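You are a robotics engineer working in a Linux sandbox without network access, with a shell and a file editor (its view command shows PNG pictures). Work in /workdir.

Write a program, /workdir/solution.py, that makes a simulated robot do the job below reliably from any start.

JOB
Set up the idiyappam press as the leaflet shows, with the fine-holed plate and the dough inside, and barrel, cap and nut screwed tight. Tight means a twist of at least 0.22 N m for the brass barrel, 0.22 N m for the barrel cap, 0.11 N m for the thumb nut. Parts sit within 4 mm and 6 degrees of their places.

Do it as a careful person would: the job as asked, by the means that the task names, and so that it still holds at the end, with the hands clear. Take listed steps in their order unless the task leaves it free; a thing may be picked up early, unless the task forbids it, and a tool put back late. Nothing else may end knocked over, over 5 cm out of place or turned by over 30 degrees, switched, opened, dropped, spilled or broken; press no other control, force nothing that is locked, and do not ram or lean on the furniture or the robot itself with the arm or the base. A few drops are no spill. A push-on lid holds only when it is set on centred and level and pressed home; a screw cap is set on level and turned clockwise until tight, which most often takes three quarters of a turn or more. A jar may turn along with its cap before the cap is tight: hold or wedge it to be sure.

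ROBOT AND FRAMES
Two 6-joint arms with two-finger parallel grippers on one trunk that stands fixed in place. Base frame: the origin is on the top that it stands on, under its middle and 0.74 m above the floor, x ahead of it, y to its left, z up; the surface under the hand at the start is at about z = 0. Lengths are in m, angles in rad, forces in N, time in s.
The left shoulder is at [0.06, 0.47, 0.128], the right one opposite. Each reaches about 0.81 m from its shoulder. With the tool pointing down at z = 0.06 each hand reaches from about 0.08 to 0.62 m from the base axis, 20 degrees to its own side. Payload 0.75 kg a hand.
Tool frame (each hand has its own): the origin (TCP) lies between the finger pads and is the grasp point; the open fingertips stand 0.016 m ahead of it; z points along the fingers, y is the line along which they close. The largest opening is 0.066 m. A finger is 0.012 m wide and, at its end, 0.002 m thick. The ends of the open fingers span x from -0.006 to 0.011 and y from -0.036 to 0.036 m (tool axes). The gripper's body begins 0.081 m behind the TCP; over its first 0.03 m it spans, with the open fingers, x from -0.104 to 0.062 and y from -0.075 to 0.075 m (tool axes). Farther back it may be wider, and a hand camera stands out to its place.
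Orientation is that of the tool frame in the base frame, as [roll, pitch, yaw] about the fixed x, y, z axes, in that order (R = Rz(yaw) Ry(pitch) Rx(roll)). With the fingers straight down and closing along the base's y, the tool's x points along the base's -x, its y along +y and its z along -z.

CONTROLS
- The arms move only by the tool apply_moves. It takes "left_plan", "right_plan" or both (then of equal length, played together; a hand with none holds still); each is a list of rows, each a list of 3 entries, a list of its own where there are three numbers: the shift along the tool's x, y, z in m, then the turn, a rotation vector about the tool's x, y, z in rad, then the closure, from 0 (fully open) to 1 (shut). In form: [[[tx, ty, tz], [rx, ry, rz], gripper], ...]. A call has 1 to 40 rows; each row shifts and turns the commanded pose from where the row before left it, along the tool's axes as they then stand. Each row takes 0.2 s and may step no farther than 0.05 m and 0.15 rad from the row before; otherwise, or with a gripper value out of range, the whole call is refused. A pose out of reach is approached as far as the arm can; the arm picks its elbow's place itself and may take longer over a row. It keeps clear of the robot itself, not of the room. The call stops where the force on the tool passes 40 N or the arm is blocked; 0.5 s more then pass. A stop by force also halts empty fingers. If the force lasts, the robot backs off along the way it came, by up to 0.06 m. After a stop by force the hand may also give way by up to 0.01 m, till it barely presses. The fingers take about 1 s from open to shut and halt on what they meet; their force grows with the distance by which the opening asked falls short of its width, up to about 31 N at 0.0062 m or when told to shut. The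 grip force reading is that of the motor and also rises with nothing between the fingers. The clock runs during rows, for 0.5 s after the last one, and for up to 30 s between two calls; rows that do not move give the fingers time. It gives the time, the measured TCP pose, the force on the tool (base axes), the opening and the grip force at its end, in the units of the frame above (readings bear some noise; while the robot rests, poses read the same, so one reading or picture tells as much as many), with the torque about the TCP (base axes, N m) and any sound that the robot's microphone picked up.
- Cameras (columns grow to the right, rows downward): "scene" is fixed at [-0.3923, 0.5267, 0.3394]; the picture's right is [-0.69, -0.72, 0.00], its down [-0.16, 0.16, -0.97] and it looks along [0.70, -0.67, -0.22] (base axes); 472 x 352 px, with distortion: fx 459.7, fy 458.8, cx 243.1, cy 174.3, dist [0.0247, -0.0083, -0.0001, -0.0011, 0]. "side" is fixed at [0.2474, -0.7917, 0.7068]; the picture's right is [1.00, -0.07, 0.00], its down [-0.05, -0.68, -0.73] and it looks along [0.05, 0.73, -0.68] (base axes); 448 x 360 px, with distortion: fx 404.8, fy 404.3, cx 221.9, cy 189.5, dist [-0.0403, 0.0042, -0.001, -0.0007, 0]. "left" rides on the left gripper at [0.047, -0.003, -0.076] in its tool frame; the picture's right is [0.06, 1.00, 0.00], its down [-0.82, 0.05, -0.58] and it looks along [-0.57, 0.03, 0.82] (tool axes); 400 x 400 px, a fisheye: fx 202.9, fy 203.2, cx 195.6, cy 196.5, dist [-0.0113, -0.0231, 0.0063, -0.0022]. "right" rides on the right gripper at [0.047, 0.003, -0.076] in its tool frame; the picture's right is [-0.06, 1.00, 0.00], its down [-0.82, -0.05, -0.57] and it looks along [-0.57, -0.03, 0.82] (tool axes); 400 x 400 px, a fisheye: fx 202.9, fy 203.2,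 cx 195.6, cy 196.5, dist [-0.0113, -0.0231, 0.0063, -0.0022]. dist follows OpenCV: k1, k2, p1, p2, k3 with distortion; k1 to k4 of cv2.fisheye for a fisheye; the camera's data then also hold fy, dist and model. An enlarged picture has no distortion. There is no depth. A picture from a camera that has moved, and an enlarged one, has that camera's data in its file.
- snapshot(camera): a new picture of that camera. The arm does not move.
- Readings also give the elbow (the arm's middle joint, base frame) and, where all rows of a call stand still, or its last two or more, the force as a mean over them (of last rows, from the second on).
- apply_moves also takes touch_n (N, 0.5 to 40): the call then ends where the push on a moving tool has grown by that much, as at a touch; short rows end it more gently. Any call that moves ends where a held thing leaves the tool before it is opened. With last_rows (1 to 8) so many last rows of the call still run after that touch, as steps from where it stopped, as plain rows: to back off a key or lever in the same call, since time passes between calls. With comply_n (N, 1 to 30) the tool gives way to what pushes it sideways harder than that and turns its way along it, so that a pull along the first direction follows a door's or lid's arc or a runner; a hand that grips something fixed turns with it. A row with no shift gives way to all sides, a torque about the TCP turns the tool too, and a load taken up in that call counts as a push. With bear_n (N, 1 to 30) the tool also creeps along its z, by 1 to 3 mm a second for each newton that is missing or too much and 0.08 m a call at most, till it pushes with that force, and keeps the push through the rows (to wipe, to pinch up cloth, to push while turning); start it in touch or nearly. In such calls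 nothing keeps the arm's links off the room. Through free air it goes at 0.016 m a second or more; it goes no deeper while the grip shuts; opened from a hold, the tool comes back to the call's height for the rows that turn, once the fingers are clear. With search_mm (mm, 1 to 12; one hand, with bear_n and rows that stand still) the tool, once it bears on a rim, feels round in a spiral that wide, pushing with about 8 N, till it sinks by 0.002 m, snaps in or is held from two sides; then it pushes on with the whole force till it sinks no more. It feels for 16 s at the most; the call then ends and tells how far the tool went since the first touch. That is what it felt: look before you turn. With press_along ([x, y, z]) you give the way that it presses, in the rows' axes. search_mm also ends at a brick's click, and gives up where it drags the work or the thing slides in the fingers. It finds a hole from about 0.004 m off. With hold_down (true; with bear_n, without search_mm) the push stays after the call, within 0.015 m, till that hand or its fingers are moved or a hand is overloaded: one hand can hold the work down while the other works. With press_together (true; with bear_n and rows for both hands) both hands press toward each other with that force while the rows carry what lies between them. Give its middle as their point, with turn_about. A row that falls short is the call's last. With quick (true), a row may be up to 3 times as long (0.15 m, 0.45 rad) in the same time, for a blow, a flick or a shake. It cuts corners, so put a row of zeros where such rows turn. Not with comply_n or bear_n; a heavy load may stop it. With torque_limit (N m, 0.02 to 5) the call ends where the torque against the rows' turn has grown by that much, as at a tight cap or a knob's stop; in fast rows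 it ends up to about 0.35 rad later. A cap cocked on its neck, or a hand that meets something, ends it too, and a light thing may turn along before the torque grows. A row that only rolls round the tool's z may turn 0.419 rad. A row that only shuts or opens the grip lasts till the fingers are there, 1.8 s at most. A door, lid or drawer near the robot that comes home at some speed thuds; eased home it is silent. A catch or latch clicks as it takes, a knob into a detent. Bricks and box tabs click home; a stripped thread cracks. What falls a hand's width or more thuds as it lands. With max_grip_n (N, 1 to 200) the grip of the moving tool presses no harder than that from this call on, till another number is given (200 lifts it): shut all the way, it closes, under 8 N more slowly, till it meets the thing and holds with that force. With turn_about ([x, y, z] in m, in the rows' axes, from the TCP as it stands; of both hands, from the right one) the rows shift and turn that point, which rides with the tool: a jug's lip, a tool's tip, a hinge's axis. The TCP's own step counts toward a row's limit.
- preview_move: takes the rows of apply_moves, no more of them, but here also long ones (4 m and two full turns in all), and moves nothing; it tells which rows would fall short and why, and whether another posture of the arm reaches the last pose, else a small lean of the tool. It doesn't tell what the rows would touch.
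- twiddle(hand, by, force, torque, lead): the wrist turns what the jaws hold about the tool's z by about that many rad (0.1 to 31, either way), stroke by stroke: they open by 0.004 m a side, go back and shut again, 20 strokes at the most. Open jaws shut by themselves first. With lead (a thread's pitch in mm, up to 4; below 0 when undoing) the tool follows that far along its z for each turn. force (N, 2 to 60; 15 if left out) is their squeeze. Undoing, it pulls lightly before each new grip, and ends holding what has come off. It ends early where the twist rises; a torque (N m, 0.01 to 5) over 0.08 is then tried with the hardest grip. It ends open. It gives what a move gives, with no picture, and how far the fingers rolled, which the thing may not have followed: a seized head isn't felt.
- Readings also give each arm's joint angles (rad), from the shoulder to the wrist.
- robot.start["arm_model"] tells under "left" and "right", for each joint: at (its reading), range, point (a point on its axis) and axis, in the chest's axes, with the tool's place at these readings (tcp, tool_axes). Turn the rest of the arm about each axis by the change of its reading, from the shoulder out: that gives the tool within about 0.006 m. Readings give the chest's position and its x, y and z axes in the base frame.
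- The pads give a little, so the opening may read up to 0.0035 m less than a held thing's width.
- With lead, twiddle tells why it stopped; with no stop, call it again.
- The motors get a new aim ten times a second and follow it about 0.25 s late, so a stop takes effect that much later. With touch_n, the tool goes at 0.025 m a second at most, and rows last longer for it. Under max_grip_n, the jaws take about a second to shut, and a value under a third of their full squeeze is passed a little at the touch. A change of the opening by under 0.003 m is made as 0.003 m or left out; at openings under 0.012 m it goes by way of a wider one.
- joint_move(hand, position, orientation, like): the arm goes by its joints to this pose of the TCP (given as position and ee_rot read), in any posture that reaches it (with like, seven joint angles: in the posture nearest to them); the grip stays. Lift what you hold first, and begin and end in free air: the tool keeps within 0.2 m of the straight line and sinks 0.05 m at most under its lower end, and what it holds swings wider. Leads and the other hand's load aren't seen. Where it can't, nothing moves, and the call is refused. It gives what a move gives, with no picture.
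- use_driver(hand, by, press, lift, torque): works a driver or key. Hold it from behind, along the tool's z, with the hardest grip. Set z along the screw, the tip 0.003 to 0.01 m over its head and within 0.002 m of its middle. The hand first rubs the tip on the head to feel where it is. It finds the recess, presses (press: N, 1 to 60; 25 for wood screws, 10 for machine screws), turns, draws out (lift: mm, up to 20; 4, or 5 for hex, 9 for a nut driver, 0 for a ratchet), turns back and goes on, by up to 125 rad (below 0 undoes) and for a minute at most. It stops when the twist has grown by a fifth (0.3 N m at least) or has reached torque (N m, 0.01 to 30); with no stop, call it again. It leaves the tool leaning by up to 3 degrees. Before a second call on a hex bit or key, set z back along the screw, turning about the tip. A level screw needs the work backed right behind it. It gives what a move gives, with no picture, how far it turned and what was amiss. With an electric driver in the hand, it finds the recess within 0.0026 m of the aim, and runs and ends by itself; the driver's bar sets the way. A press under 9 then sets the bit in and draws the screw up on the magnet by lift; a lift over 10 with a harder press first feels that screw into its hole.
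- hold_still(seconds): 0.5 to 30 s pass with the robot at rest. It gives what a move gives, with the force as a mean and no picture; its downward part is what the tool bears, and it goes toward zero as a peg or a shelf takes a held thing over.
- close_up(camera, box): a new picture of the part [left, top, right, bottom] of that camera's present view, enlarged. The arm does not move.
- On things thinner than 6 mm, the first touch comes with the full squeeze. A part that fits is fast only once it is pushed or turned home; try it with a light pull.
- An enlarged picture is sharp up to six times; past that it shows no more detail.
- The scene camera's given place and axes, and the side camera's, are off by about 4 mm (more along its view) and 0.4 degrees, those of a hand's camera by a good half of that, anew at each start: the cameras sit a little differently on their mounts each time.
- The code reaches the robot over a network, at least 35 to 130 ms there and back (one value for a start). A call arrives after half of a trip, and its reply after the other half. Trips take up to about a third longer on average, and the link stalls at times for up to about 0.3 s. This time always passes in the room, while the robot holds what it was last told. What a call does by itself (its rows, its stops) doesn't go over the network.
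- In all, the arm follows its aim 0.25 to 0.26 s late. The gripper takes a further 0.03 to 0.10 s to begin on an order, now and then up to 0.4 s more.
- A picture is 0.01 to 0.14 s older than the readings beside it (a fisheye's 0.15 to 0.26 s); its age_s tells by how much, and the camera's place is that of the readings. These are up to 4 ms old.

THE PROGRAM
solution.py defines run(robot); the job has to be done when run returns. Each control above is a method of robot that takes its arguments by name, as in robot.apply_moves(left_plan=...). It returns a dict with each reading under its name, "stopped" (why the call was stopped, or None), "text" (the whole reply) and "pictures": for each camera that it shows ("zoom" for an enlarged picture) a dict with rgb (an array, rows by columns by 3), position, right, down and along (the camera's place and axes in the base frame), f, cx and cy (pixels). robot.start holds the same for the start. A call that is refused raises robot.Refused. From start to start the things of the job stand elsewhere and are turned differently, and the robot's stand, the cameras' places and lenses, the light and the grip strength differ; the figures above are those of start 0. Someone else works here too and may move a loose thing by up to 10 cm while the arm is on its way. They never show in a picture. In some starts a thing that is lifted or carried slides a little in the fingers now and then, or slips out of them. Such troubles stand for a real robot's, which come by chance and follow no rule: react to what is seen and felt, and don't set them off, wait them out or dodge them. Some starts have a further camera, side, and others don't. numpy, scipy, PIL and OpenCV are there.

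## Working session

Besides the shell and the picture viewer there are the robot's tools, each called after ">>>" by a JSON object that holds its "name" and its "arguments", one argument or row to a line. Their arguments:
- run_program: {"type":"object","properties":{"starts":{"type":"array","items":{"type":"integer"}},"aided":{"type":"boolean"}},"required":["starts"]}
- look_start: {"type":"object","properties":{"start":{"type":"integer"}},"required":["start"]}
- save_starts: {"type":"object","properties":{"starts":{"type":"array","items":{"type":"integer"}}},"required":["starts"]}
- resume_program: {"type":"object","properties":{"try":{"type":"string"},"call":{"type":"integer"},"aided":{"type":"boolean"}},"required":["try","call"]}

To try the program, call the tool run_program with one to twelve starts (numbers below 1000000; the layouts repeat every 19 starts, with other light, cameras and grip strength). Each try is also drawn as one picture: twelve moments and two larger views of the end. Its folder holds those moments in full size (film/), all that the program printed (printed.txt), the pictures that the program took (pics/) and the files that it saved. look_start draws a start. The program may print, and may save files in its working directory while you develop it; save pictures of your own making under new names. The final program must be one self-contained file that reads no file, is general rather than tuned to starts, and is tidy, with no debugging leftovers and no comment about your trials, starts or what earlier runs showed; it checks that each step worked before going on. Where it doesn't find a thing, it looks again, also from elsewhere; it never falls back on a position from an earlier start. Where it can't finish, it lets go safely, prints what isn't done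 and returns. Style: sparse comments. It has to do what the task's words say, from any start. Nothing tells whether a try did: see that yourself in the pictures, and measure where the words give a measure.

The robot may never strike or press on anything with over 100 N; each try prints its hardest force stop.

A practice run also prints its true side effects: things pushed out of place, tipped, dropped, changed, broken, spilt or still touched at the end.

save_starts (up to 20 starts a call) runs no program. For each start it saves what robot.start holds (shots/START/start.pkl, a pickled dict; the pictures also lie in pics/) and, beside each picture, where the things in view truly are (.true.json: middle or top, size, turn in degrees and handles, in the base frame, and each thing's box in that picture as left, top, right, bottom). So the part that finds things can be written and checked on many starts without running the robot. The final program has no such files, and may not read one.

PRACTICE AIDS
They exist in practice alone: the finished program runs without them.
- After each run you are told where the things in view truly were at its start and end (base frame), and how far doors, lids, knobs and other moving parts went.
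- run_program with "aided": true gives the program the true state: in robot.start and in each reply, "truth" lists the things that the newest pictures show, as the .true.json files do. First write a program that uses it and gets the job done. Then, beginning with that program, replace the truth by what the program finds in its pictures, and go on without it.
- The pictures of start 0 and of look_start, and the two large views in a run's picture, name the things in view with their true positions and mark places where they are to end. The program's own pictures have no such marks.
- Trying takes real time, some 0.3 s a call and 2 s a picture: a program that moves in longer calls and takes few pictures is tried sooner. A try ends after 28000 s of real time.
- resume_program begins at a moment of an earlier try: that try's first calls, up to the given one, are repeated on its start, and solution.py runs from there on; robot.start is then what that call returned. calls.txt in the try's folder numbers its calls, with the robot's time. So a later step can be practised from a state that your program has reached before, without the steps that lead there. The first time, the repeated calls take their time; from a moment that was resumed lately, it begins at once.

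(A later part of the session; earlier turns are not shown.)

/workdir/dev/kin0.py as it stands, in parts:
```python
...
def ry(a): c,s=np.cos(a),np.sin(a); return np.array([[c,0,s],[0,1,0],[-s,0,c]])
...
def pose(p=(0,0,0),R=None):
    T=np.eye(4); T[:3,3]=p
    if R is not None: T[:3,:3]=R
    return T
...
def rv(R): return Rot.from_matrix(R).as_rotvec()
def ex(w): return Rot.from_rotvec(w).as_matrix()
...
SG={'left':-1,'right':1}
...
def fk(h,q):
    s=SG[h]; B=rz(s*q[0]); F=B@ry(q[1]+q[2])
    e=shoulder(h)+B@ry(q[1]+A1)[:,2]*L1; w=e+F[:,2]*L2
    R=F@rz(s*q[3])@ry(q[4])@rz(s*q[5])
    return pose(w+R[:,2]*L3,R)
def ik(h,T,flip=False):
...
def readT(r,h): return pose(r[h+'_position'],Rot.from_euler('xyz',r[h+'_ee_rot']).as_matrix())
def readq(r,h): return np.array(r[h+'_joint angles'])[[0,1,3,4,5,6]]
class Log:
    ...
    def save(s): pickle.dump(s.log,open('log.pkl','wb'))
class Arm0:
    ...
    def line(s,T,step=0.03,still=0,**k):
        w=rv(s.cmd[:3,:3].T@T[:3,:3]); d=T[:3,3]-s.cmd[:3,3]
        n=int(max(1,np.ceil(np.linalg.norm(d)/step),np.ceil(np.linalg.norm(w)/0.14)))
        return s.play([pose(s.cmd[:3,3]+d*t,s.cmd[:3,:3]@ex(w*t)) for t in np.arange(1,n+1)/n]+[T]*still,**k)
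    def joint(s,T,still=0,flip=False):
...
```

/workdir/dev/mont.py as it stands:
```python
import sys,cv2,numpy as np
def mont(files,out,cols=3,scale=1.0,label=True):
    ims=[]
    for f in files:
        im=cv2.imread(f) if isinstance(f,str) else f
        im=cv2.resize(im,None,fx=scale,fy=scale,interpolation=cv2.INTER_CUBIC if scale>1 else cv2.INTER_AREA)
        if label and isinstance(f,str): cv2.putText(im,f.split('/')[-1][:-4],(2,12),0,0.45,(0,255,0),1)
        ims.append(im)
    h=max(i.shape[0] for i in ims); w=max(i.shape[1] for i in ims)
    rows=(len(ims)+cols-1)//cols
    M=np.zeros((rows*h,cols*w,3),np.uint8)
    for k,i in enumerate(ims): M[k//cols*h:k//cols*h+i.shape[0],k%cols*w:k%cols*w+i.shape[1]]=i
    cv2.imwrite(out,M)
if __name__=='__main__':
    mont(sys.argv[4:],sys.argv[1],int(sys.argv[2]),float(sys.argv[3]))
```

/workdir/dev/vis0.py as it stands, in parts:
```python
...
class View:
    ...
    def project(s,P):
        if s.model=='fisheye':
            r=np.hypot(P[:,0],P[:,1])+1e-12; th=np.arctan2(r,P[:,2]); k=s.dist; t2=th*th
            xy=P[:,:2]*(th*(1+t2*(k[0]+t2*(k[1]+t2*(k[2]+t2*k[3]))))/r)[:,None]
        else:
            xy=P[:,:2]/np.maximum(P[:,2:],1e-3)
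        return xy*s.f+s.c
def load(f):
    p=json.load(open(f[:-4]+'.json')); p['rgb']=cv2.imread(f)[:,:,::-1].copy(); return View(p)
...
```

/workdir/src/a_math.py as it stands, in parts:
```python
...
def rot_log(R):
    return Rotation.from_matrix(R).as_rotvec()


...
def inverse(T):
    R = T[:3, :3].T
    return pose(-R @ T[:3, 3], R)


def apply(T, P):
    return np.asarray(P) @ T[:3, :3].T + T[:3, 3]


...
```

View /tmp/m.png

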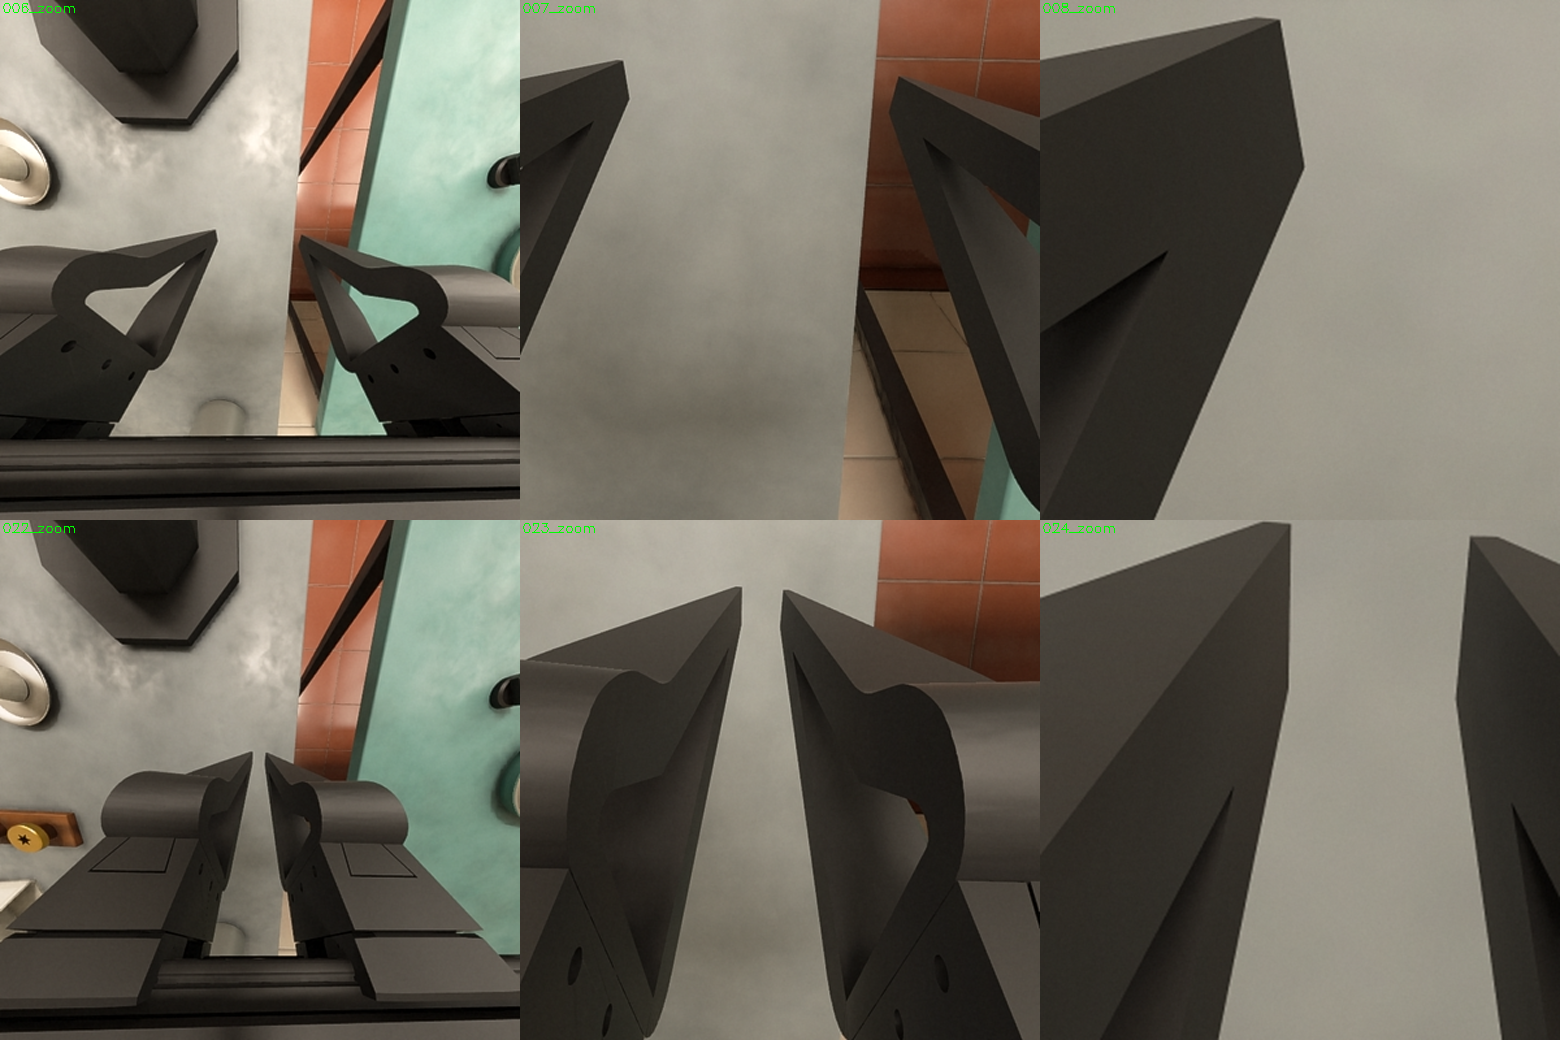

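View /tmp/m2.png

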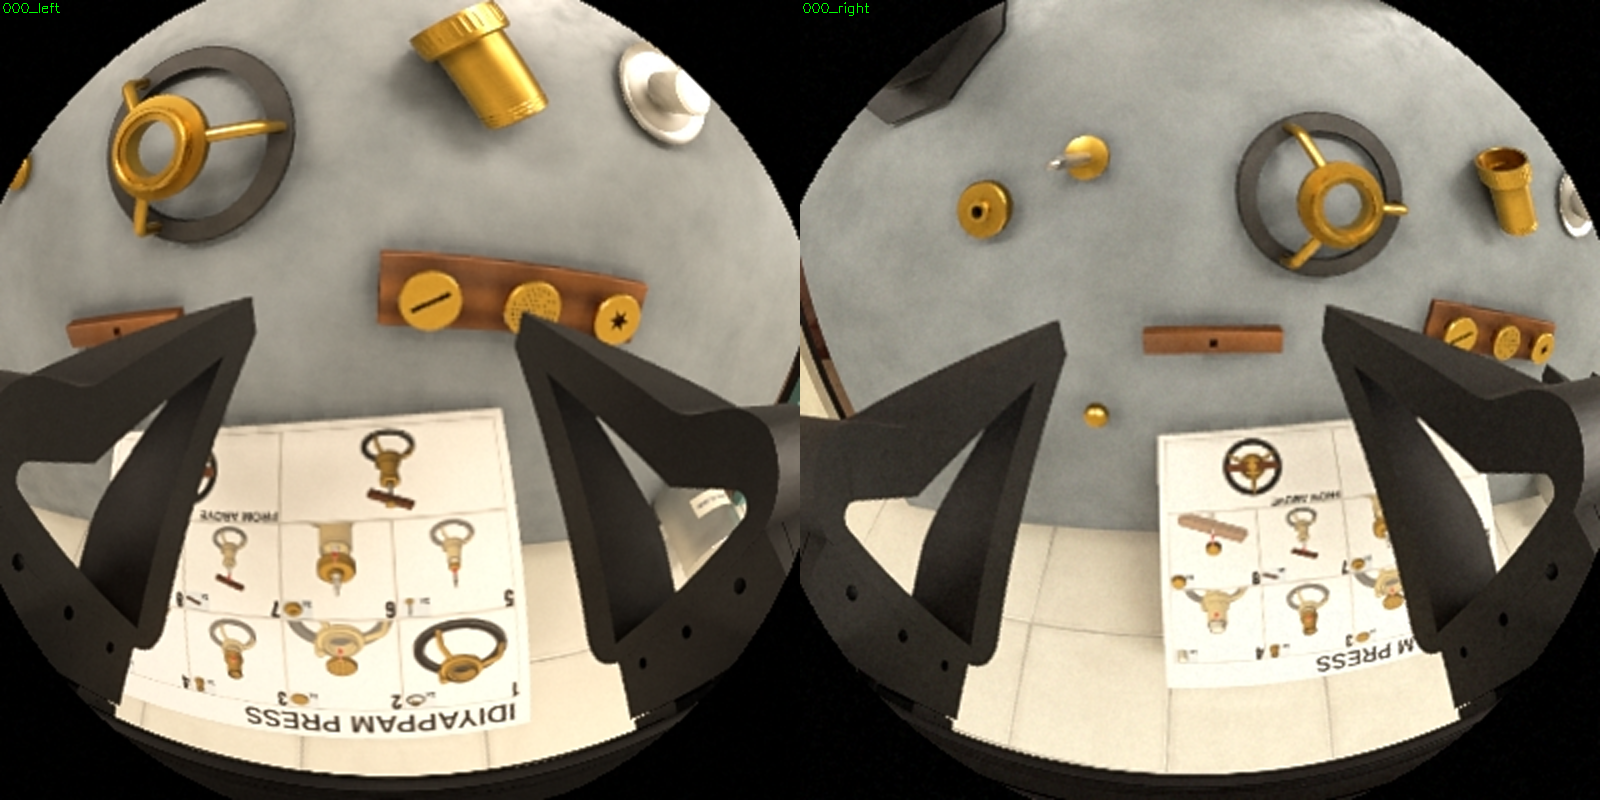

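```bash
cd /workdir && cat > dev/t9.py <<'E'
exec(open('/workdir/dev/vis0.py').read())
import kin0
ims=[]
for h in ('left','right'):
  for s in range(0,19,3):
    st=pickle.load(open(f'shots/{s}/start.pkl','rb')); v=View(st['pictures'][h]); M=inverse(kin0.readT(st,h))@v.T
    print(h,s,np.round(M[:3,3]*1e3,1),np.round(np.degrees(rot_log(M[:3,:3])),2),v.project(apply(inverse(M),[[0.0092,-0.033,0.016],[0.0092,0.033,0.016]])).round(1).ravel())
    ims.append(cv2.resize(v.rgb[135:200,100:300,::-1],None,fx=3,fy=3,interpolation=cv2.INTER_CUBIC))
cv2.imwrite('/tmp/m.png',np.hstack([np.vstack(ims[:7]),np.vstack(ims[7:])]))
E
python3 dev/t9.py
cat > dev/t10.py <<'E'
import sys; sys.path.insert(0,'/workdir/dev')
from kin0 import *
np.set_printoptions(suppress=True,linewidth=200,precision=2)
for run in ('005_start0','005_start8'):
    L=pickle.load(open(f'/workdir/runs/{run}/log.pkl','rb'))
    cmd={h:readT(L[0][2],h) for h in SG}; last={h:readq(L[0][2],h) for h in SG}; D={h:[] for h in SG}
    for n,k,r in L:
        if n!='apply_moves': continue
        for h in SG:
            if h+'_plan' not in k: continue
            qs=[]
            for row in k[h+'_plan']:
                cmd[h]=cmd[h]@pose(row[0],ex(row[1])); qs.append(ik(h,cmd[h]))
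            q=readq(r,h)
            if qs[-1] is None or 'out of reach' in r['text']: print('lost'); continue
            D[h].append(np.r_[qs[-1],q-qs[-1],q-last[h]]); last[h]=q
    for h in SG:
        d=np.array(D[h]); print(run,h,len(d))
        for j in range(6):
            e=d[:,6+j]*1e3; m=d[:,12+j]
            print('  j',j+1,'up',np.percentile(e[m>0.05],[10,50,90]) if (m>0.05).any() else None,'down',np.percentile(e[m<-0.05],[10,50,90]) if (m<-0.05).any() else None)
E
python3 dev/t10.py
```

```text
left 0 [ 47.9  -2.7 -75.4] [-28.21 -26.45  83.6 ] [130.2 151.3 260.8 158.4]
left 3 [ 48.1  -2.3 -75.2] [-28.13 -26.41  83.57] [129.5 152.1 260.3 159.3]
left 6 [ 46.2  -2.7 -75.1] [-28.   -26.43  83.55] [130.1 148.7 261.9 156.2]
left 9 [ 46.4  -2.3 -75.5] [-28.09 -26.46  83.64] [129.6 148.8 261.  155.9]
left 12 [ 47.3  -2.  -75.6] [-28.13 -26.42  83.56] [128.9 150.2 259.7 157.3]
left 15 [ 46.6  -1.9 -75.3] [-27.99 -26.44  83.7 ] [128.8 149.5 260.3 156.5]
left 18 [ 47.8  -2.6 -75.9] [-28.1  -26.53  83.69] [130.6 150.9 260.8 157.9]
right 0 [ 47.3   2.  -75.9] [-26.94 -28.51  90.26] [131.3 157.1 261.8 149.9]
right 3 [ 48.2   1.8 -76. ] [-26.83 -28.54  90.18] [132.4 158.5 262.2 151.7]
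right 6 [ 47.    3.8 -75.7] [-26.97 -28.56  90.2 ] [127.7 156.9 258.4 149.4]
right 9 [ 48.    3.8 -76.1] [-26.82 -28.56  90.22] [128.7 158.5 258.5 151.2]
right 12 [ 48.1   2.5 -76. ] [-26.92 -28.47  90.28] [130.6 158.6 260.5 151.4]
right 15 [ 48.1   3.5 -76. ] [-26.84 -28.57  90.31] [129.3 158.8 259.1 151.3]
right 18 [ 47.3   1.9 -75.9] [-26.82 -28.45  90.26] [131.5 157.4 262.  150.2]
lost
lost
lost
lost
lost
lost
lost
lost
lost
lost
lost
005_start0 left 26
  j 1 up [-265.45 -119.21    3.38] down [-243.99 -105.84    2.71]
  j 2 up [-97.19 -15.62  99.04] down [-185.73  -33.02   23.21]
  j 3 up [-17.44 148.49 420.61] down [-257.59   23.4   181.04]
  j 4 up [ -5. 187. 374.] down [-12.38 130.22 296.1 ]
  j 5 up [-138.48    9.55  303.63] down [-159.2     6.76  171.84]
  j 6 up [ -3.67 288.58 484.28] down [  7.33 361.69 551.76]
005_start0 right 27
  j 1 up [-194.48   -3.84  210.81] down [-230.73 -109.78    0.92]
  j 2 up [-371.56 -117.59   -3.98] down [-228.17  -39.5    47.  ]
  j 3 up [-26.6   86.93 441.86] down [  7.53 160.05 467.91]
  j 4 up [-98.  79. 106.] down [-577.38  -61.29   45.14]
  j 5 up [-250.23 -127.26   -1.9 ] down [-212.69    3.62  114.83]
  j 6 up [ -1.19 356.28 564.15] down [  1.16 504.41 966.08]
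lost
lost
lost
lost
lost
lost
lost
lost
lost
lost
lost
lost
lost
lost
lost
lost
lost
lost
lost
lost
005_start8 left 26
  j 1 up [-7.66  0.57 14.08] down [ -6.     1.45 182.55]
  j 2 up [-448.71   -5.16   -0.99] down [-580.62    6.49   23.35]
  j 3 up [  -7.81    2.5  1266.77] down [  -5.89    2.76 1105.08]
  j 4 up [ -8.97  -0.27 759.1 ] down [ -7.08  -0.69 483.8 ]
  j 5 up [-704.83   -2.17    6.27] down [-1000.12     4.13     9.13]
  j 6 up [ -2.9    2.   880.96] down [  -7.54    6.52 1047.19]
005_start8 right 18
  j 1 up [-351.84 -128.74  149.64] down [-384.31 -273.71   17.  ]
  j 2 up [-776.67 -514.66   -7.33] down [-964.69 -562.04 -274.09]
  j 3 up [ 429.02  977.77 1403.35] down [   7.43  768.35 1076.48]
  j 4 up [ -56.83  304.   1082.35] down [-229.24   30.66  752.39]
  j 5 up [-651.11 -399.55   47.57] down [-790.89 -383.2     4.28]
  j 6 up [ 579.5  1386.49 1683.64] down [-42.9  468.7  912.77]
```

View /tmp/m.png

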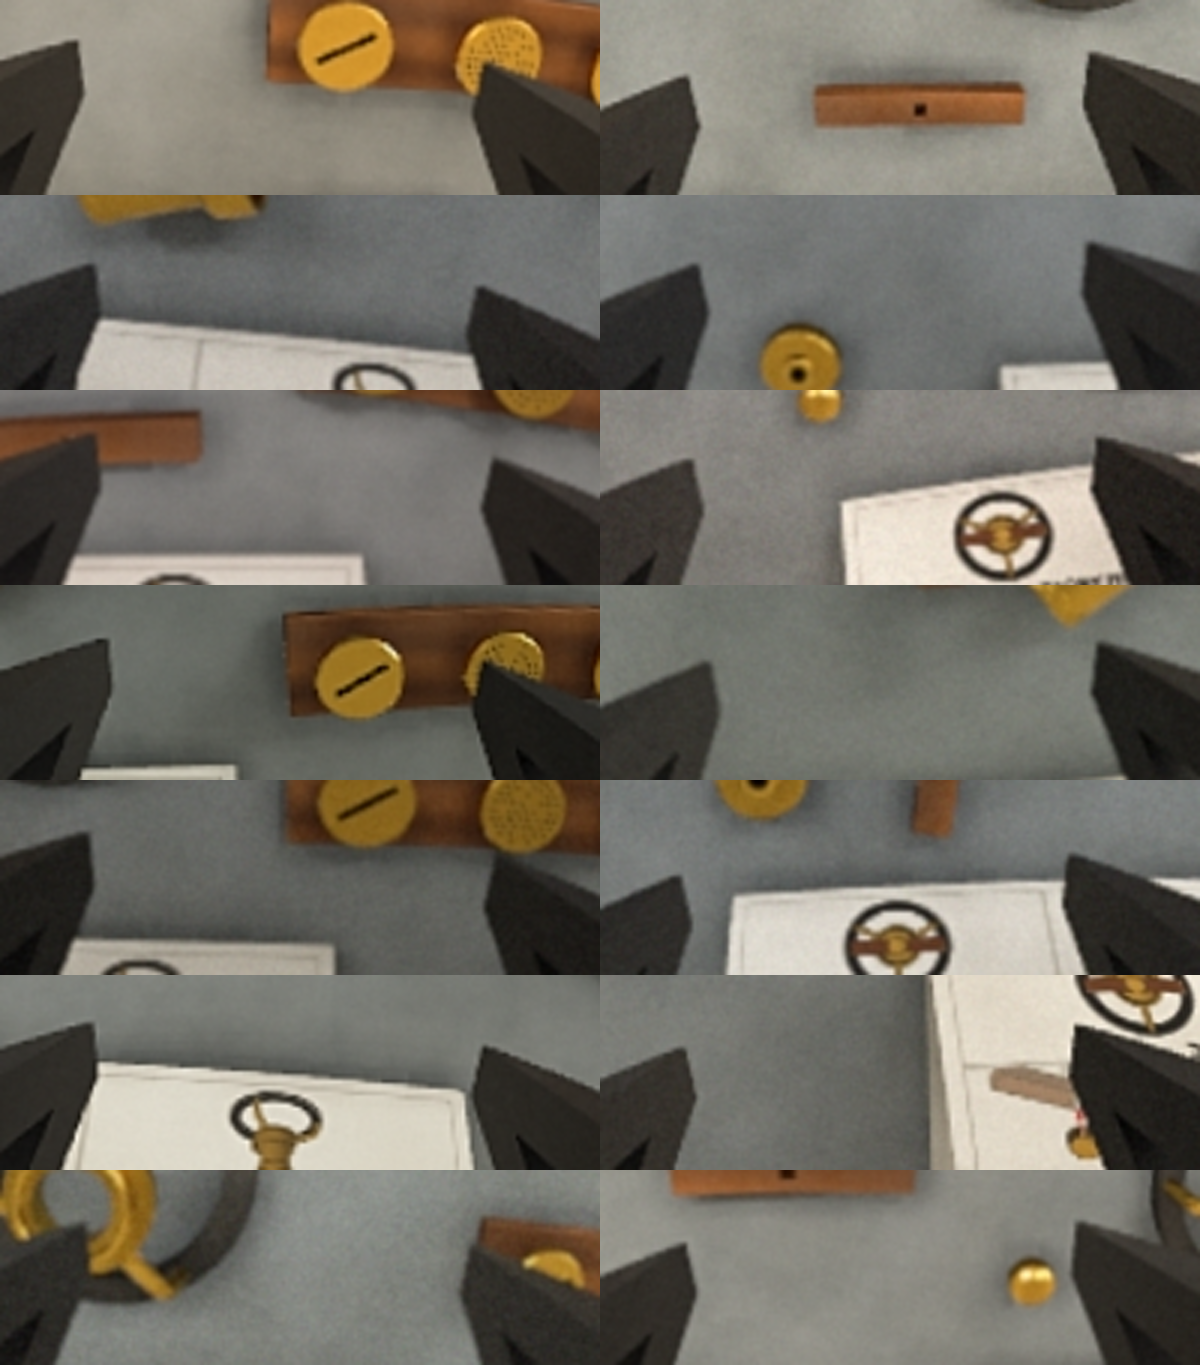

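```bash
cd /workdir && cat > solution.py <<'E'
import sys; sys.path.insert(0,'/workdir/dev')
from kin0 import *
np.set_printoptions(suppress=True,linewidth=200,precision=2)
def run(robot):
    robot=Log(robot); rec=[]
    try: go(robot,rec)
    finally: robot.save(); pickle.dump(rec,open('rec.pkl','wb'))
def go(robot,rec):
    rng=np.random.default_rng(0)
    A={h:Arm0(robot,h) for h in SG}
    park={h:pose([0.3,-0.5*SG[h],0.24],ry(np.pi)) for h in SG}
    for h in SG: A[h].joint(park[h])
    h='right'; a=A[h]
    for p in ([0.3,-0.4,0.2],[0.3,-0.2,0.2],[0.25,-0.08,0.22],[0.25,-0.01,0.2]):
        T=pose(p,ry(np.pi)); a.joint(T); q0=ik(h,T); q=q0.copy()
        for i in range(22):
            q=q0+rng.normal(size=6)*0.025 if i%2==0 else q+rng.normal(size=6)*0.004
            a.line(fk(h,q),still=int(i%4==0)*2); rec.append((h,q.copy(),{k:v for k,v in a.r.items() if k!='pictures'}))
    a.joint(park[h]); T=pose([0.36,-0.52,0.04],ry(np.pi)); a.line(T)
    def show(t,r): print(t,r['stopped'],readT(r,h)[:3,3]*1e3,r[h+'_ft_force'],r[h+'_moment'],r['time_s']); print('   ',[l for l in r['text'].split('\n') if not l.startswith(('left','right_','chest','time'))])
    Z=[[0,0,0],[0,0,0],0]
    show('pre',a.r)
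    show('touch',robot.apply_moves(right_plan=[[[0,0,0.004],[0,0,0],0]]*10,touch_n=4))
    show('still',robot.apply_moves(right_plan=[Z]*3))
    show('up',robot.apply_moves(right_plan=[[[0,0,-0.01],[0,0,0],0]]))
    show('bear',robot.apply_moves(right_plan=[Z]*10,bear_n=6))
    show('still',robot.apply_moves(right_plan=[Z]*3))
    show('bear',robot.apply_moves(right_plan=[Z]*10,bear_n=10,hold_down=True))
    show('still',robot.hold_still(seconds=1))
    show('up',robot.apply_moves(right_plan=[[[0,0,-0.02],[0,0,0],0]]))
    show('jm',robot.joint_move(hand=h,position=[0.36,-0.52,0.04],orientation=[np.pi,0,np.pi]))
    show('still',robot.apply_moves(right_plan=[Z]*3))
    show('jm',robot.joint_move(hand=h,position=[0.36,-0.52,0.042],orientation=[np.pi,0,np.pi]))
    print(robot.preview_move(right_plan=[[[0,0,-0.1],[0,0,0],0]])['text'])
    print(robot.start['arm_model']['right'])
E
```

```text
(no output)
```

>>> {"name": "run_program", "arguments": {
  "starts": [0]
}}

```text
start 0: the program ran to its end; ended at 114 s after 108 calls; force stops 0; side effects: none; picture: runs/008_start0/film.png
truly, at the start (base frame, m): press stand middle [0.288, -0.08, 0.036], turned -119.0 degrees; fine-holed plate middle [0.416, 0.177, 0.026], turned -92.0 degrees; dough roll middle [0.211, 0.283, 0.027], turned -58.0 degrees; brass plunger middle [0.253, -0.29, 0.053], turned 158.0 degrees; cross handle middle [0.437, -0.178, 0.008], turned -89.0 degrees; brass barrel middle [0.24, 0.124, 0.029], turned 37.0 degrees; barrel cap middle [0.287, -0.397, 0.012], turned 59.0 degrees; thumb nut middle [0.536, -0.312, 0.01], turned -102.0 degrees; slotted plate middle [0.413, 0.097, 0.026], turned -62.0 degrees; plate rest middle [0.416, 0.177, 0.011], turned -92.0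 degrees; star plate middle [0.418, 0.257, 0.026], turned -92.0 degrees; leaflet middle [0.645, -0.022, 0.133], turned -84.0 degrees; steel saucer middle [0.211, 0.283, 0.006], turned -58.0 degrees
truly, at the end (base frame, m): press stand middle [0.288, -0.08, 0.036], turned -119.0 degrees; fine-holed plate middle [0.416, 0.177, 0.026], turned -92.0 degrees; dough roll middle [0.211, 0.283, 0.027], turned -58.0 degrees; brass plunger middle [0.253, -0.29, 0.053], turned 158.0 degrees; cross handle middle [0.437, -0.178, 0.008], turned -89.0 degrees; brass barrel middle [0.24, 0.124, 0.029], turned 37.0 degrees; barrel cap middle [0.287, -0.397, 0.012], turned 59.0 degrees; thumb nut middle [0.536, -0.312, 0.01], turned -102.0 degrees; steel saucer middle [0.211, 0.283, 0.006], turned -58.0 degrees; star plate middle [0.418, 0.257, 0.026], turned -92.0 degrees; plate rest middle [0.416, 0.177, 0.011], turned -92.0 degrees; steel canister middle [0.69, 0.52, 0.068], turned -76.0 degrees
 tool changed by as much as was asked; the commanded pose now lies on the row's line, as far along as the tool got [ 361.4 -516.6   16.4] [0.8, 0.5, 2.1] [-0.17, -0.16, 0.07] 100.8
    ["right joints allow a turn about the tool's z of: [3.142, -2.793]", "stopped in row 9 (right hand): the force on the tool changed by as much as was asked; the commanded pose now lies on the row's line, as far along as the tool got"]
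still None [ 360.9 -516.5   16.4] [1.7, 0.0, -0.3] [-0.1, -0.16, 0.06] 102.0
    ["right joints allow a turn about the tool's z of: [3.142, -2.793]"]
up None [ 356.  -515.6   20.4] [0.8, 0.1, -4.4] [-0.08, -0.17, 0.01] 102.8
    ["right joints allow a turn about the tool's z of: [3.142, -2.793]"]
bear None [ 360.4 -516.6   16.3] [0.2, 1.4, 3.7] [-0.25, -0.15, 0.03] 105.4
    ["right joints allow a turn about the tool's z of: [3.142, -2.793]"]
still None [ 360.4 -516.5   16.4] [0.3, 1.1, 1.6] [-0.12, -0.18, 0.04] 106.5
    ["right joints allow a turn about the tool's z of: [3.142, -2.793]"]
bear None [ 360.7 -516.7   16.2] [-5.3, 0.7, 17.7] [-0.51, 0.38, -0.14] 109.1
    ["right joints allow a turn about the tool's z of: [3.142, -2.793]"]
still None [ 360.7 -516.7   16.2] [-3.0, 1.9, 10.5] [-0.35, 0.04, -0.06] 110.7
    []
up None [ 355.4 -515.5   25.2] [0.0, -0.1, -4.1] [-0.02, -0.16, 0.01] 111.4
    ["right joints allow a turn about the tool's z of: [3.142, -2.793]"]
jm None [ 354.2 -517.8   31. ] [1.2, 1.2, -3.8] [-0.02, -0.16, -0.05] 112.2
    []
still None [ 354.3 -517.9   31.2] [1.0, 0.3, -3.3] [-0.01, -0.22, -0.04] 113.4
    ["right joints allow a turn about the tool's z of: [3.142, -2.793]"]
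jm None [ 354.4 -518.1   32.4] [0.3, 0.4, -3.7] [0.06, -0.17, -0.04] 114.2
    []
every row is in reach
{'at': [0.86289, 0.03316, 0.0, 1.29486, 0.00087, 1.82788, 0.85905], 'range': [[-3.05433, 3.05433], [-1.81514, 1.22173], [0.0, 0.0], [0.03491, 3.10669], [-3.05433, 3.05433], [-1.8326, 2.19911], [-3.05433, 3.05433]], 'point': [[0.06, -0.47, -0.048], [0.06, -0.47, 0.0], [0.06, -0.47, 0.0], [0.1052, -0.4172, 0.2979], [0.2314, -0.2697, 0.346], [0.2945, -0.196, 0.37], [0.2935, -0.1971, 0.2653]], 'axis': [[0.0, 0.0, 1.0], [-0.7597, 0.6503, 0.0], [0.0, 0.0, 0.0], [-0.7597, 0.6503, 0.0], [0.6312, 0.7374, 0.2404], [-0.7598, 0.6501, 0.0009], [-0.0099, -0.0102, -0.9999]], 'slides': [False, False, False, False, False, False, False], 'tcp': [0.2926, -0.1981, 0.1703], 'tool_axes': [[-1.0, -0.0031, 0.0092], [-0.0032, 0.9999, -0.0102], [-0.0091, -0.0102, -0.9999]]}
```

```bash
cd /workdir && head -c 900 runs/008_start0/printed.txt; cat > dev/t11.py <<'E'
import sys; sys.path.insert(0,'/workdir/dev')
from kin0 import *
np.set_printoptions(suppress=True,linewidth=220,precision=1)
rec=pickle.load(open('runs/008_start0/rec.pkl','rb'))
def jac(h,q):
    T=fk(h,q); J=[]
    for e in np.eye(6):
        U=fk(h,q+e*1e-6); J.append(np.r_[U[:3,3]-T[:3,3],rv(U[:3,:3]@T[:3,:3].T)]/1e-6)
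    return np.array(J).T
last=None; X=[];Y=[]
for i,(h,qc,r) in enumerate(rec):
    q=ik(h,readT(r,h)); tau=jac(h,q).T@np.r_[r[h+'_ft_force'],r[h+'_moment']]
    if last is not None and (i//22 in(1,3)): print(i,'dcmd',(qc-last[0])*1e3,'dq',(q-last[1])*1e3,'err',(qc-q)*1e3,'tau',np.round(tau*10,1))
    last=qc,q; X.append(tau); Y.append(qc-q)
X=np.array(X);Y=np.array(Y)
np.set_printoptions(precision=4)
for j in range(6):
    A=np.c_[X[:,j],np.ones(len(X))]; c=np.linalg.lstsq(A,Y[:,j],rcond=None)[0]; print(j,1/c[0],c[1]*1e3,(Y[:,j]-A@c).std()*1e3,Y[:,j].std()*1e3)
print(np.array([readq(r,h)-ik(h,readT(r,h)) for h,qc,r in rec]).mean(0)*1e3)
E
python3 dev/t11.py
```

```text
pre None [ 360.7 -516.5   42.4] [1.2, -0.4, 2.0] [-0.02, 0.11, 0.05] 98.5
    ["right joints allow a turn about the tool's z of: [3.142, -2.793]"]
touch stopped in row 9 (right hand): the force on the tool changed by as much as was asked; the commanded pose now lies on the row's line, as far along as the tool got [ 361.4 -516.6   16.4] [0.8, 0.5, 2.1] [-0.17, -0.16, 0.07] 100.8
    ["right joints allow a turn about the tool's z of: [3.142, -2.793]", "stopped in row 9 (right hand): the force on the tool changed by as much as was asked; the commanded pose now lies on the row's line, as far along as the tool got"]
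still None [ 360.9 -516.5   16.4] [1.7, 0.0, -0.3] [-0.1, -0.16, 0.06] 102.0
    ["right joints allow a turn about the tool's z of: [3.142, -2.793]"]
up None [ 356.  -515.6   20.4] [0.8, 0.1, -4.4] [-0.08, -0.17, 0.01] 102.8
    ["right joints allow a turn about the tool's z of: [22 dcmd [ 555.3  375.9 -373.6   65.8   51.3  607.3] dq [ 556.7  372.6 -371.7   48.    41.4  614.2] err [ 4.5  9.5 -6.5  3.9 11.7  0.5] tau [ 3.6 -2.7  2.3  1.2  1.4 -0.4]
23 dcmd [-9.5  4.9  1.4  1.7  1.5  1.5] dq [-6.9  7.1  0.2  7.3  5.6 -5. ] err [ 2.   7.3 -5.4 -1.7  7.6  7. ] tau [-0.2  1.5  5.7 -0.8  1.1  0.1]
24 dcmd [  8.5 -46.9 -48.6 -30.5 -56.6  -3.3] dq [  8.7 -21.  -53.9 -30.1 -36.9   3.1] err [  1.7 -18.7   0.   -2.1 -12.1   0.6] tau [ 1.9  9.   2.5  1.4 -1.7 -0.2]
25 dcmd [-1.2  0.3 -3.4 -2.  -0.  -5.9] dq [ -0.3  -2.5  -0.7   0.5 -10.9  -5.7] err [  0.8 -15.8  -2.6  -4.6  -1.3   0.3] tau [ 3.2  6.8 -2.1  2.6 -3.7  0.1]
26 dcmd [  0.7   6.   21.3 -55.2  33.  -28.5] dq [ -0.3   0.1   9.9 -55.4  27.8 -26. ] err [ 1.8 -9.9  8.7 -4.4  4.  -2.2] tau [ -0.7  -2.9 -11.5   0.1  -8.   -0.1]
27 dcmd [-2.1 -0.9  7.3 -0.2  0.3 -5.9] dq [-0.   1.   5.3  0.6  1.6 -8.9] err [ -0.3 -11.9  10.7  -5.2   2.7   0.8] tau [ -0.9  -1.7 -14.7  -0.9 -10.8   0.2]
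28 dcmd [35.8 26.5 49.1 61.3  9.7 22.7] dq [31.7  4.3 55.  52.6 10.8 21.4] err [ 3.8 10.3  4.7  3.6  1.6  2. ] tau [-1.2 -4.3 -2.9 -1.2  0.   0. ]
29 dcmd [ 2.5 -0.6 -5.9  4.1 -7.7 -1. ] dq [ 0.3  1.   1.8  6.4 -3.9  0.7] err [ 6.   8.7 -2.9  1.3 -2.2  0.4] tau [-2.8 -1.4  2.7 -2.6  4.  -0.2]
30 dcmd [-48.7 -48.4  -5.4 -10.3 -26.1   4.7] dq [-43.2 -23.6  -3.9  -2.1 -24.7   1.9] err [  0.5 -16.   -4.5  -6.9  -3.6   3.2] tau [ 1.7  7.5  2.2  1.3 -1.2 -0.2]
31 dcmd [-1.9  5.6  1.4 -1.9 -7.8 -5.2] dq [ 0.2 -1.1  1.4 -7.6 -9.8 -1. ] err [-1.7 -9.3 -4.5 -1.1 -1.6 -1.1] tau [-0.8  2.4  0.1 -0.1  0.4 -0.1]
32 dcmd [ 34.2  19.3 -23.8  48.  -13.4 -22.4] dq [ 28.7   4.9 -21.8  43.8 -10.  -23.9] err [ 3.8  5.  -6.4  3.1 -5.   0.4] tau [ 1.3  0.1 15.   0.1 11.6  0.1]
33 dcmd [-1.9  2.3 -2.7 -2.5 -6.4  2.9] dq [ 0.6  4.5 -5.6  0.5 -3.9  0.4] err [ 1.4  2.8 -3.5  0.2 -7.5  2.9] tau [-1.9  2.7 14.8 -0.4 10.2  0.5]
34 dcmd [ -5.1 -13.   13.8 -70.9  26.7  46.2] dq [ -1.3  -0.6   6.5 -68.5  14.3  48.9] err [-2.5 -9.6  3.9 -2.3  4.9  0.2] tau [ -0.7   3.  -12.4   0.2 -11.6   0.1]
35 dcmd [ 0.5  9.2 -3.1  2.3 -0.8  2.3] dq [-0.1 -0.7  1.5  0.  -0.8 -0.1] err [-1.8  0.3 -0.7 -0.   5.   2.5] tau [ -0.6  -0.2 -11.1   0.   -6.5  -0.1]
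36 dcmd [-20.9 -11.4 -22.6 106.6  10.6 -87.1] dq [-19.5   0.9 -16.1  99.   13.8 -83.6] err [ -3.1 -11.9  -7.2   7.6   1.8  -0.9] tau [ 4.4  7.3  4.3  1.7 -2.8 -0. ]
37 dcmd [-2.6  2.7 -2.   5.4  4.  -0.6] dq [-2.9 -0.8 -0.6  8.6  0.1 -3.3] err [-2.8 -8.5 -8.6  4.5  5.7  1.7] tau [ 2.4  2.7 -7.5  0.7 -6.2 -0.1]
38 dcmd [  -9.   -13.8    6.2 -118.9   28.    90.8] dq [  -9.4  -12.8   -1.1 -112.3   27.2   91.5] err [-2.4 -9.5 -1.3 -2.1  6.6  1. ] tau [  1.3  -0.6 -15.3   0.9 -12.   -0. ]
39 dcmd [ -5.   -4.7  -7.1  -3.9 -12.4  -4.6] dq [-8.6 -1.7 -3.3 -0.3  0.4 -9.7] err [  1.1 -12.5  -5.1  -5.7  -6.3   6.2] tau [ 1.8  8.   5.3  1.3 -0.3  0.4]
40 dcmd [ 49.3  21.2  45.9  28.5  26.3 -30.2] dq [ 47.7   0.8  33.9  18.5  15.1 -22.9] err [ 2.6  7.9  7.   4.3  5.  -1.2] tau [-0.3 -3.6 -2.  -1.  -0.3 -0. ]
41 dcmd [-1.5 10.2 -1.3 -4.9  0.8 -0.2] dq [ 0.8 12.8  4.1 -0.8  3.7  0.6] err [ 0.3  5.3  1.6  0.2  2.  -1.9] tau [-0.3 -4.9  0.4 -0.2  2.   0. ]
42 dcmd [ -4.2 -24.6   0.1  38.4 -61.5  -0.7] dq [ -1.6  -6.2   1.6  38.4 -52.7  -0.3] err [ -2.4 -13.1  -0.    0.2  -6.8  -2.3] tau [ 0.3  2.9 -4.5  0.  -3.1  0.1]
43 dcmd [-3.3  9.4 -2.8 -1.8 -4.3 -1.4] dq [-1.5  0.5 -1.2 -0.5 -6.3 -1.5] err [-4.2 -4.2 -1.6 -1.1 -4.8 -2.2] tau [-0.5  2.5  1.8  0.5  1.2  0.2]
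66 dcmd [ 118.2  246.8 -305.5   28.9   93.6   66.7] dq [ 117.8  242.2 -302.    24.6   93.5   60.7] err [  1.7 -16.4  -4.    6.7  -1.6   5.4] tau [ 1.2 14.9 10.9  0.2  1.5  0.5]
67 dcmd [-5.8  8.5 -5.4  3.7 -4.5  4.6] dq [-0.2 -0.9 -4.3  0.4 -1.2  2.9] err [-3.9 -7.  -5.1 10.1 -4.9  7.1] tau [ 1.1  7.   8.1 -0.   4.9  0.2]
68 dcmd [-43.7  22.9  -2.4  12.7   5.5 -93.4] dq [-49.9  10.2  -3.5  16.3   1.3 -82.7] err [ 2.2  5.6 -3.9  6.5 -0.8 -3.6] tau [-3.6  7.7 19.  -1.7 13.3  0.1]
69 dcmd [-3.   0.7 -1.8  3.1  4.1 -0.6] dq [-0.2  1.1 -0.1  1.8 -0.1 -1. ] err [-0.6  5.3 -5.6  7.8  3.4 -3.2] tau [ 3.2  2.2 15.6  0.6 13.1  0.4]
70 dcmd [-24.6  29.9  27.5 -38.1  56.7  66. ] dq [-21.5  39.6  -1.  -34.   67.5  62.5] err [-3.7 -4.4 22.9  3.7 -7.5  0.4] tau [ 0.7 -6.5 -2.5  0.5  0.4 -0.1]
71 dcmd [-4.5 -0.6  4.3 -3.7  7.8 -3.6] dq [-3.  -0.9 19.9 -5.3 -0.8  1.9] err [-5.2 -4.2  7.3  5.3  1.1 -5.2] tau [-1.9 -1.6  2.4 -0.7  2.2 -0.4]
72 dcmd [ 65.7 -20.4 -35.2  38.2 -98.   46.2] dq [ 61.9  -0.4 -29.3  37.5 -88.   39.3] err [ -1.5 -24.2   1.3   6.   -8.9   1.8] tau [ 0.3 -0.9 -9.8 -0.4 -8.3 -0.2]
73 dcmd [-0.3 -2.2  3.   4.2  3.1  8. ] dq [ 0.5 -1.   0.6 -0.1 -5.2  7.5] err [ -2.2 -25.4   3.7  10.3  -0.7   2.3] tau [  2.6   0.2 -16.3   0.5 -16.5  -0.1]
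74 dcmd [  3.4  20.6 -12.6 -28.6  48.5 -42.4] dq [  0.2  -0.9  -6.2 -20.7  45.  -38.4] err [ 1.  -3.8 -2.8  2.5  2.8 -1.6] tau [ 0.1 -1.3  0.3  0.5  0.8 -0.2]
75 dcmd [ 1.2  1.7  3.4 -0.4 -1.4 -3.3] dq [-0.1 -0.9  1.5  0.3 -1.5 -2.1] err [ 2.3 -1.2 -0.9  1.8  3.  -2.9] tau [-1.   0.8  4.1  0.3  4.  -0. ]
76 dcmd [-50.5  -4.5   8.   17.4 -45.1 -44.7] dq [-51.5   3.4  -5.8  13.  -28.6 -45.8] err [  3.3  -9.1  12.9   6.2 -13.6  -1.8] tau [-3.5 -3.  -0.4 -1.5  2.4  0. ]
77 dcmd [-4.2  4.6  4.3  1.3 -3.2 -0.5] dq [  0.1  -0.4   9.5   1.2 -13.9  -1.9] err [-1.  -4.   7.7  6.4 -2.8 -0.4] tau [ 0.1 -9.6 -9.5 -0.2 -3.  -0.2]
78 dcmd [ 19.  -42.5 -64.8 -42.4  30.9  86.9] dq [ 13.6 -19.8 -54.2 -34.2  26.   81.5] err [  4.5 -26.8  -2.9  -1.9   2.1   4.9] tau [ 4.   9.1  2.7  2.2 -3.7 -0.1]
79 dcmd [  0.6   5.6  -1.6  -1.  -15.6   1.9] dq [  2.7  -0.7 -13.6  -7.4  -0.9   2.9] err [  2.4 -20.5   9.1   4.5 -12.6   3.9] tau [ 1.8 11.6 13.6  0.8  8.2  0.3]
80 dcmd [ 20.5  47.1  52.1  24.8   2.7 -69.2] dq [ 22.2  25.8  45.3  19.7  -3.4 -58.4] err [ 0.7  0.8 15.9  9.6 -6.5 -6.9] tau [-3.2 -2.2 -1.7 -1.9 -0.5  0.2]
81 dcmd [-2.9 -1.4  5.4  0.  -3.2  0.6] dq [-0.2  6.1 -2.8  3.   2.3 -3.9] err [ -1.9  -6.7  24.1   6.7 -11.9  -2.5] tau [-0.7 -4.1 -1.3 -0.8  1.   0. ]
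82 dcmd [ -5.4 -59.6  35.3 -49.6  15.5  45.5] dq [ -0.7 -39.8  46.1 -48.3  10.4  41.4] err [ -6.6 -26.5  13.3   5.4  -6.8   1.6] tau [ 4.2  2.6 -6.2  2.  -8.5 -0.1]
83 dcmd [-5.4  1.4  5.2  1.8 -6.8 -2.9] dq [-4.6 -0.1  0.9  0.  -0.7  0.4] err [ -7.4 -25.   17.7   7.2 -12.9  -1.7] tau [  0.3  -1.3 -16.4  -0.1 -14.3  -0.1]
84 dcmd [ 30.7  22.9 -34.   56.4  30.1 -31.4] dq [ 25.    1.5 -24.2  52.9  21.1 -28.6] err [-1.7 -3.5  7.9 10.7 -3.8 -4.5] tau [-0.2  8.6 21.1 -0.8 14.9  0.1]
85 dcmd [-1.2  0.6 -2.2 -0.5  5.2 -3.9] dq [ 0.1  2.6 -5.7  2.7  6.5 -7.6] err [-2.9 -5.6 11.4  7.5 -5.1 -0.8] tau [ 0.1  3.  12.5 -0.5  9.5  0.3]
86 dcmd [ 18.5  39.  -40.4 -14.  -14.7   2.6] dq [ 14.9  40.1 -42.  -11.3  -7.3   2.4] err [  0.7  -6.7  13.    4.8 -12.5  -0.6] tau [-1.8  7.  21.2 -0.3 18.3 -0. ]
87 dcmd [-3.  -0.9  3.  -2.   7.3  1.2] dq [ 0.6 -0.1  1.6 -4.6 -3.4  0. ] err [-2.9 -7.5 14.4  7.3 -1.7  0.5] tau [ 0.3 -2.1 -0.2 -0.3  0.2  0.2]
0 -218.41325746809846 1.1503704762684959 4.808351864334076 4.876826350564333
1 -120.52957968022405 -3.2389910787075626 9.674472984486865 10.568379358356804
2 -321.5751473595455 1.3019416123592735 7.238691899526944 7.88837773407184
3 -92.08078918310396 0.21783713591963755 6.373383358763985 6.466107750414507
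4 -1742.8043774328391 -1.1894781403822132 5.695178969125214 5.709640874404061
5 334.0000949025141 1.547981613830684 5.1176512373320975 5.117975147869859
[-0.1007  0.3887 -0.7099  0.5607  0.9026 -0.9363]
```

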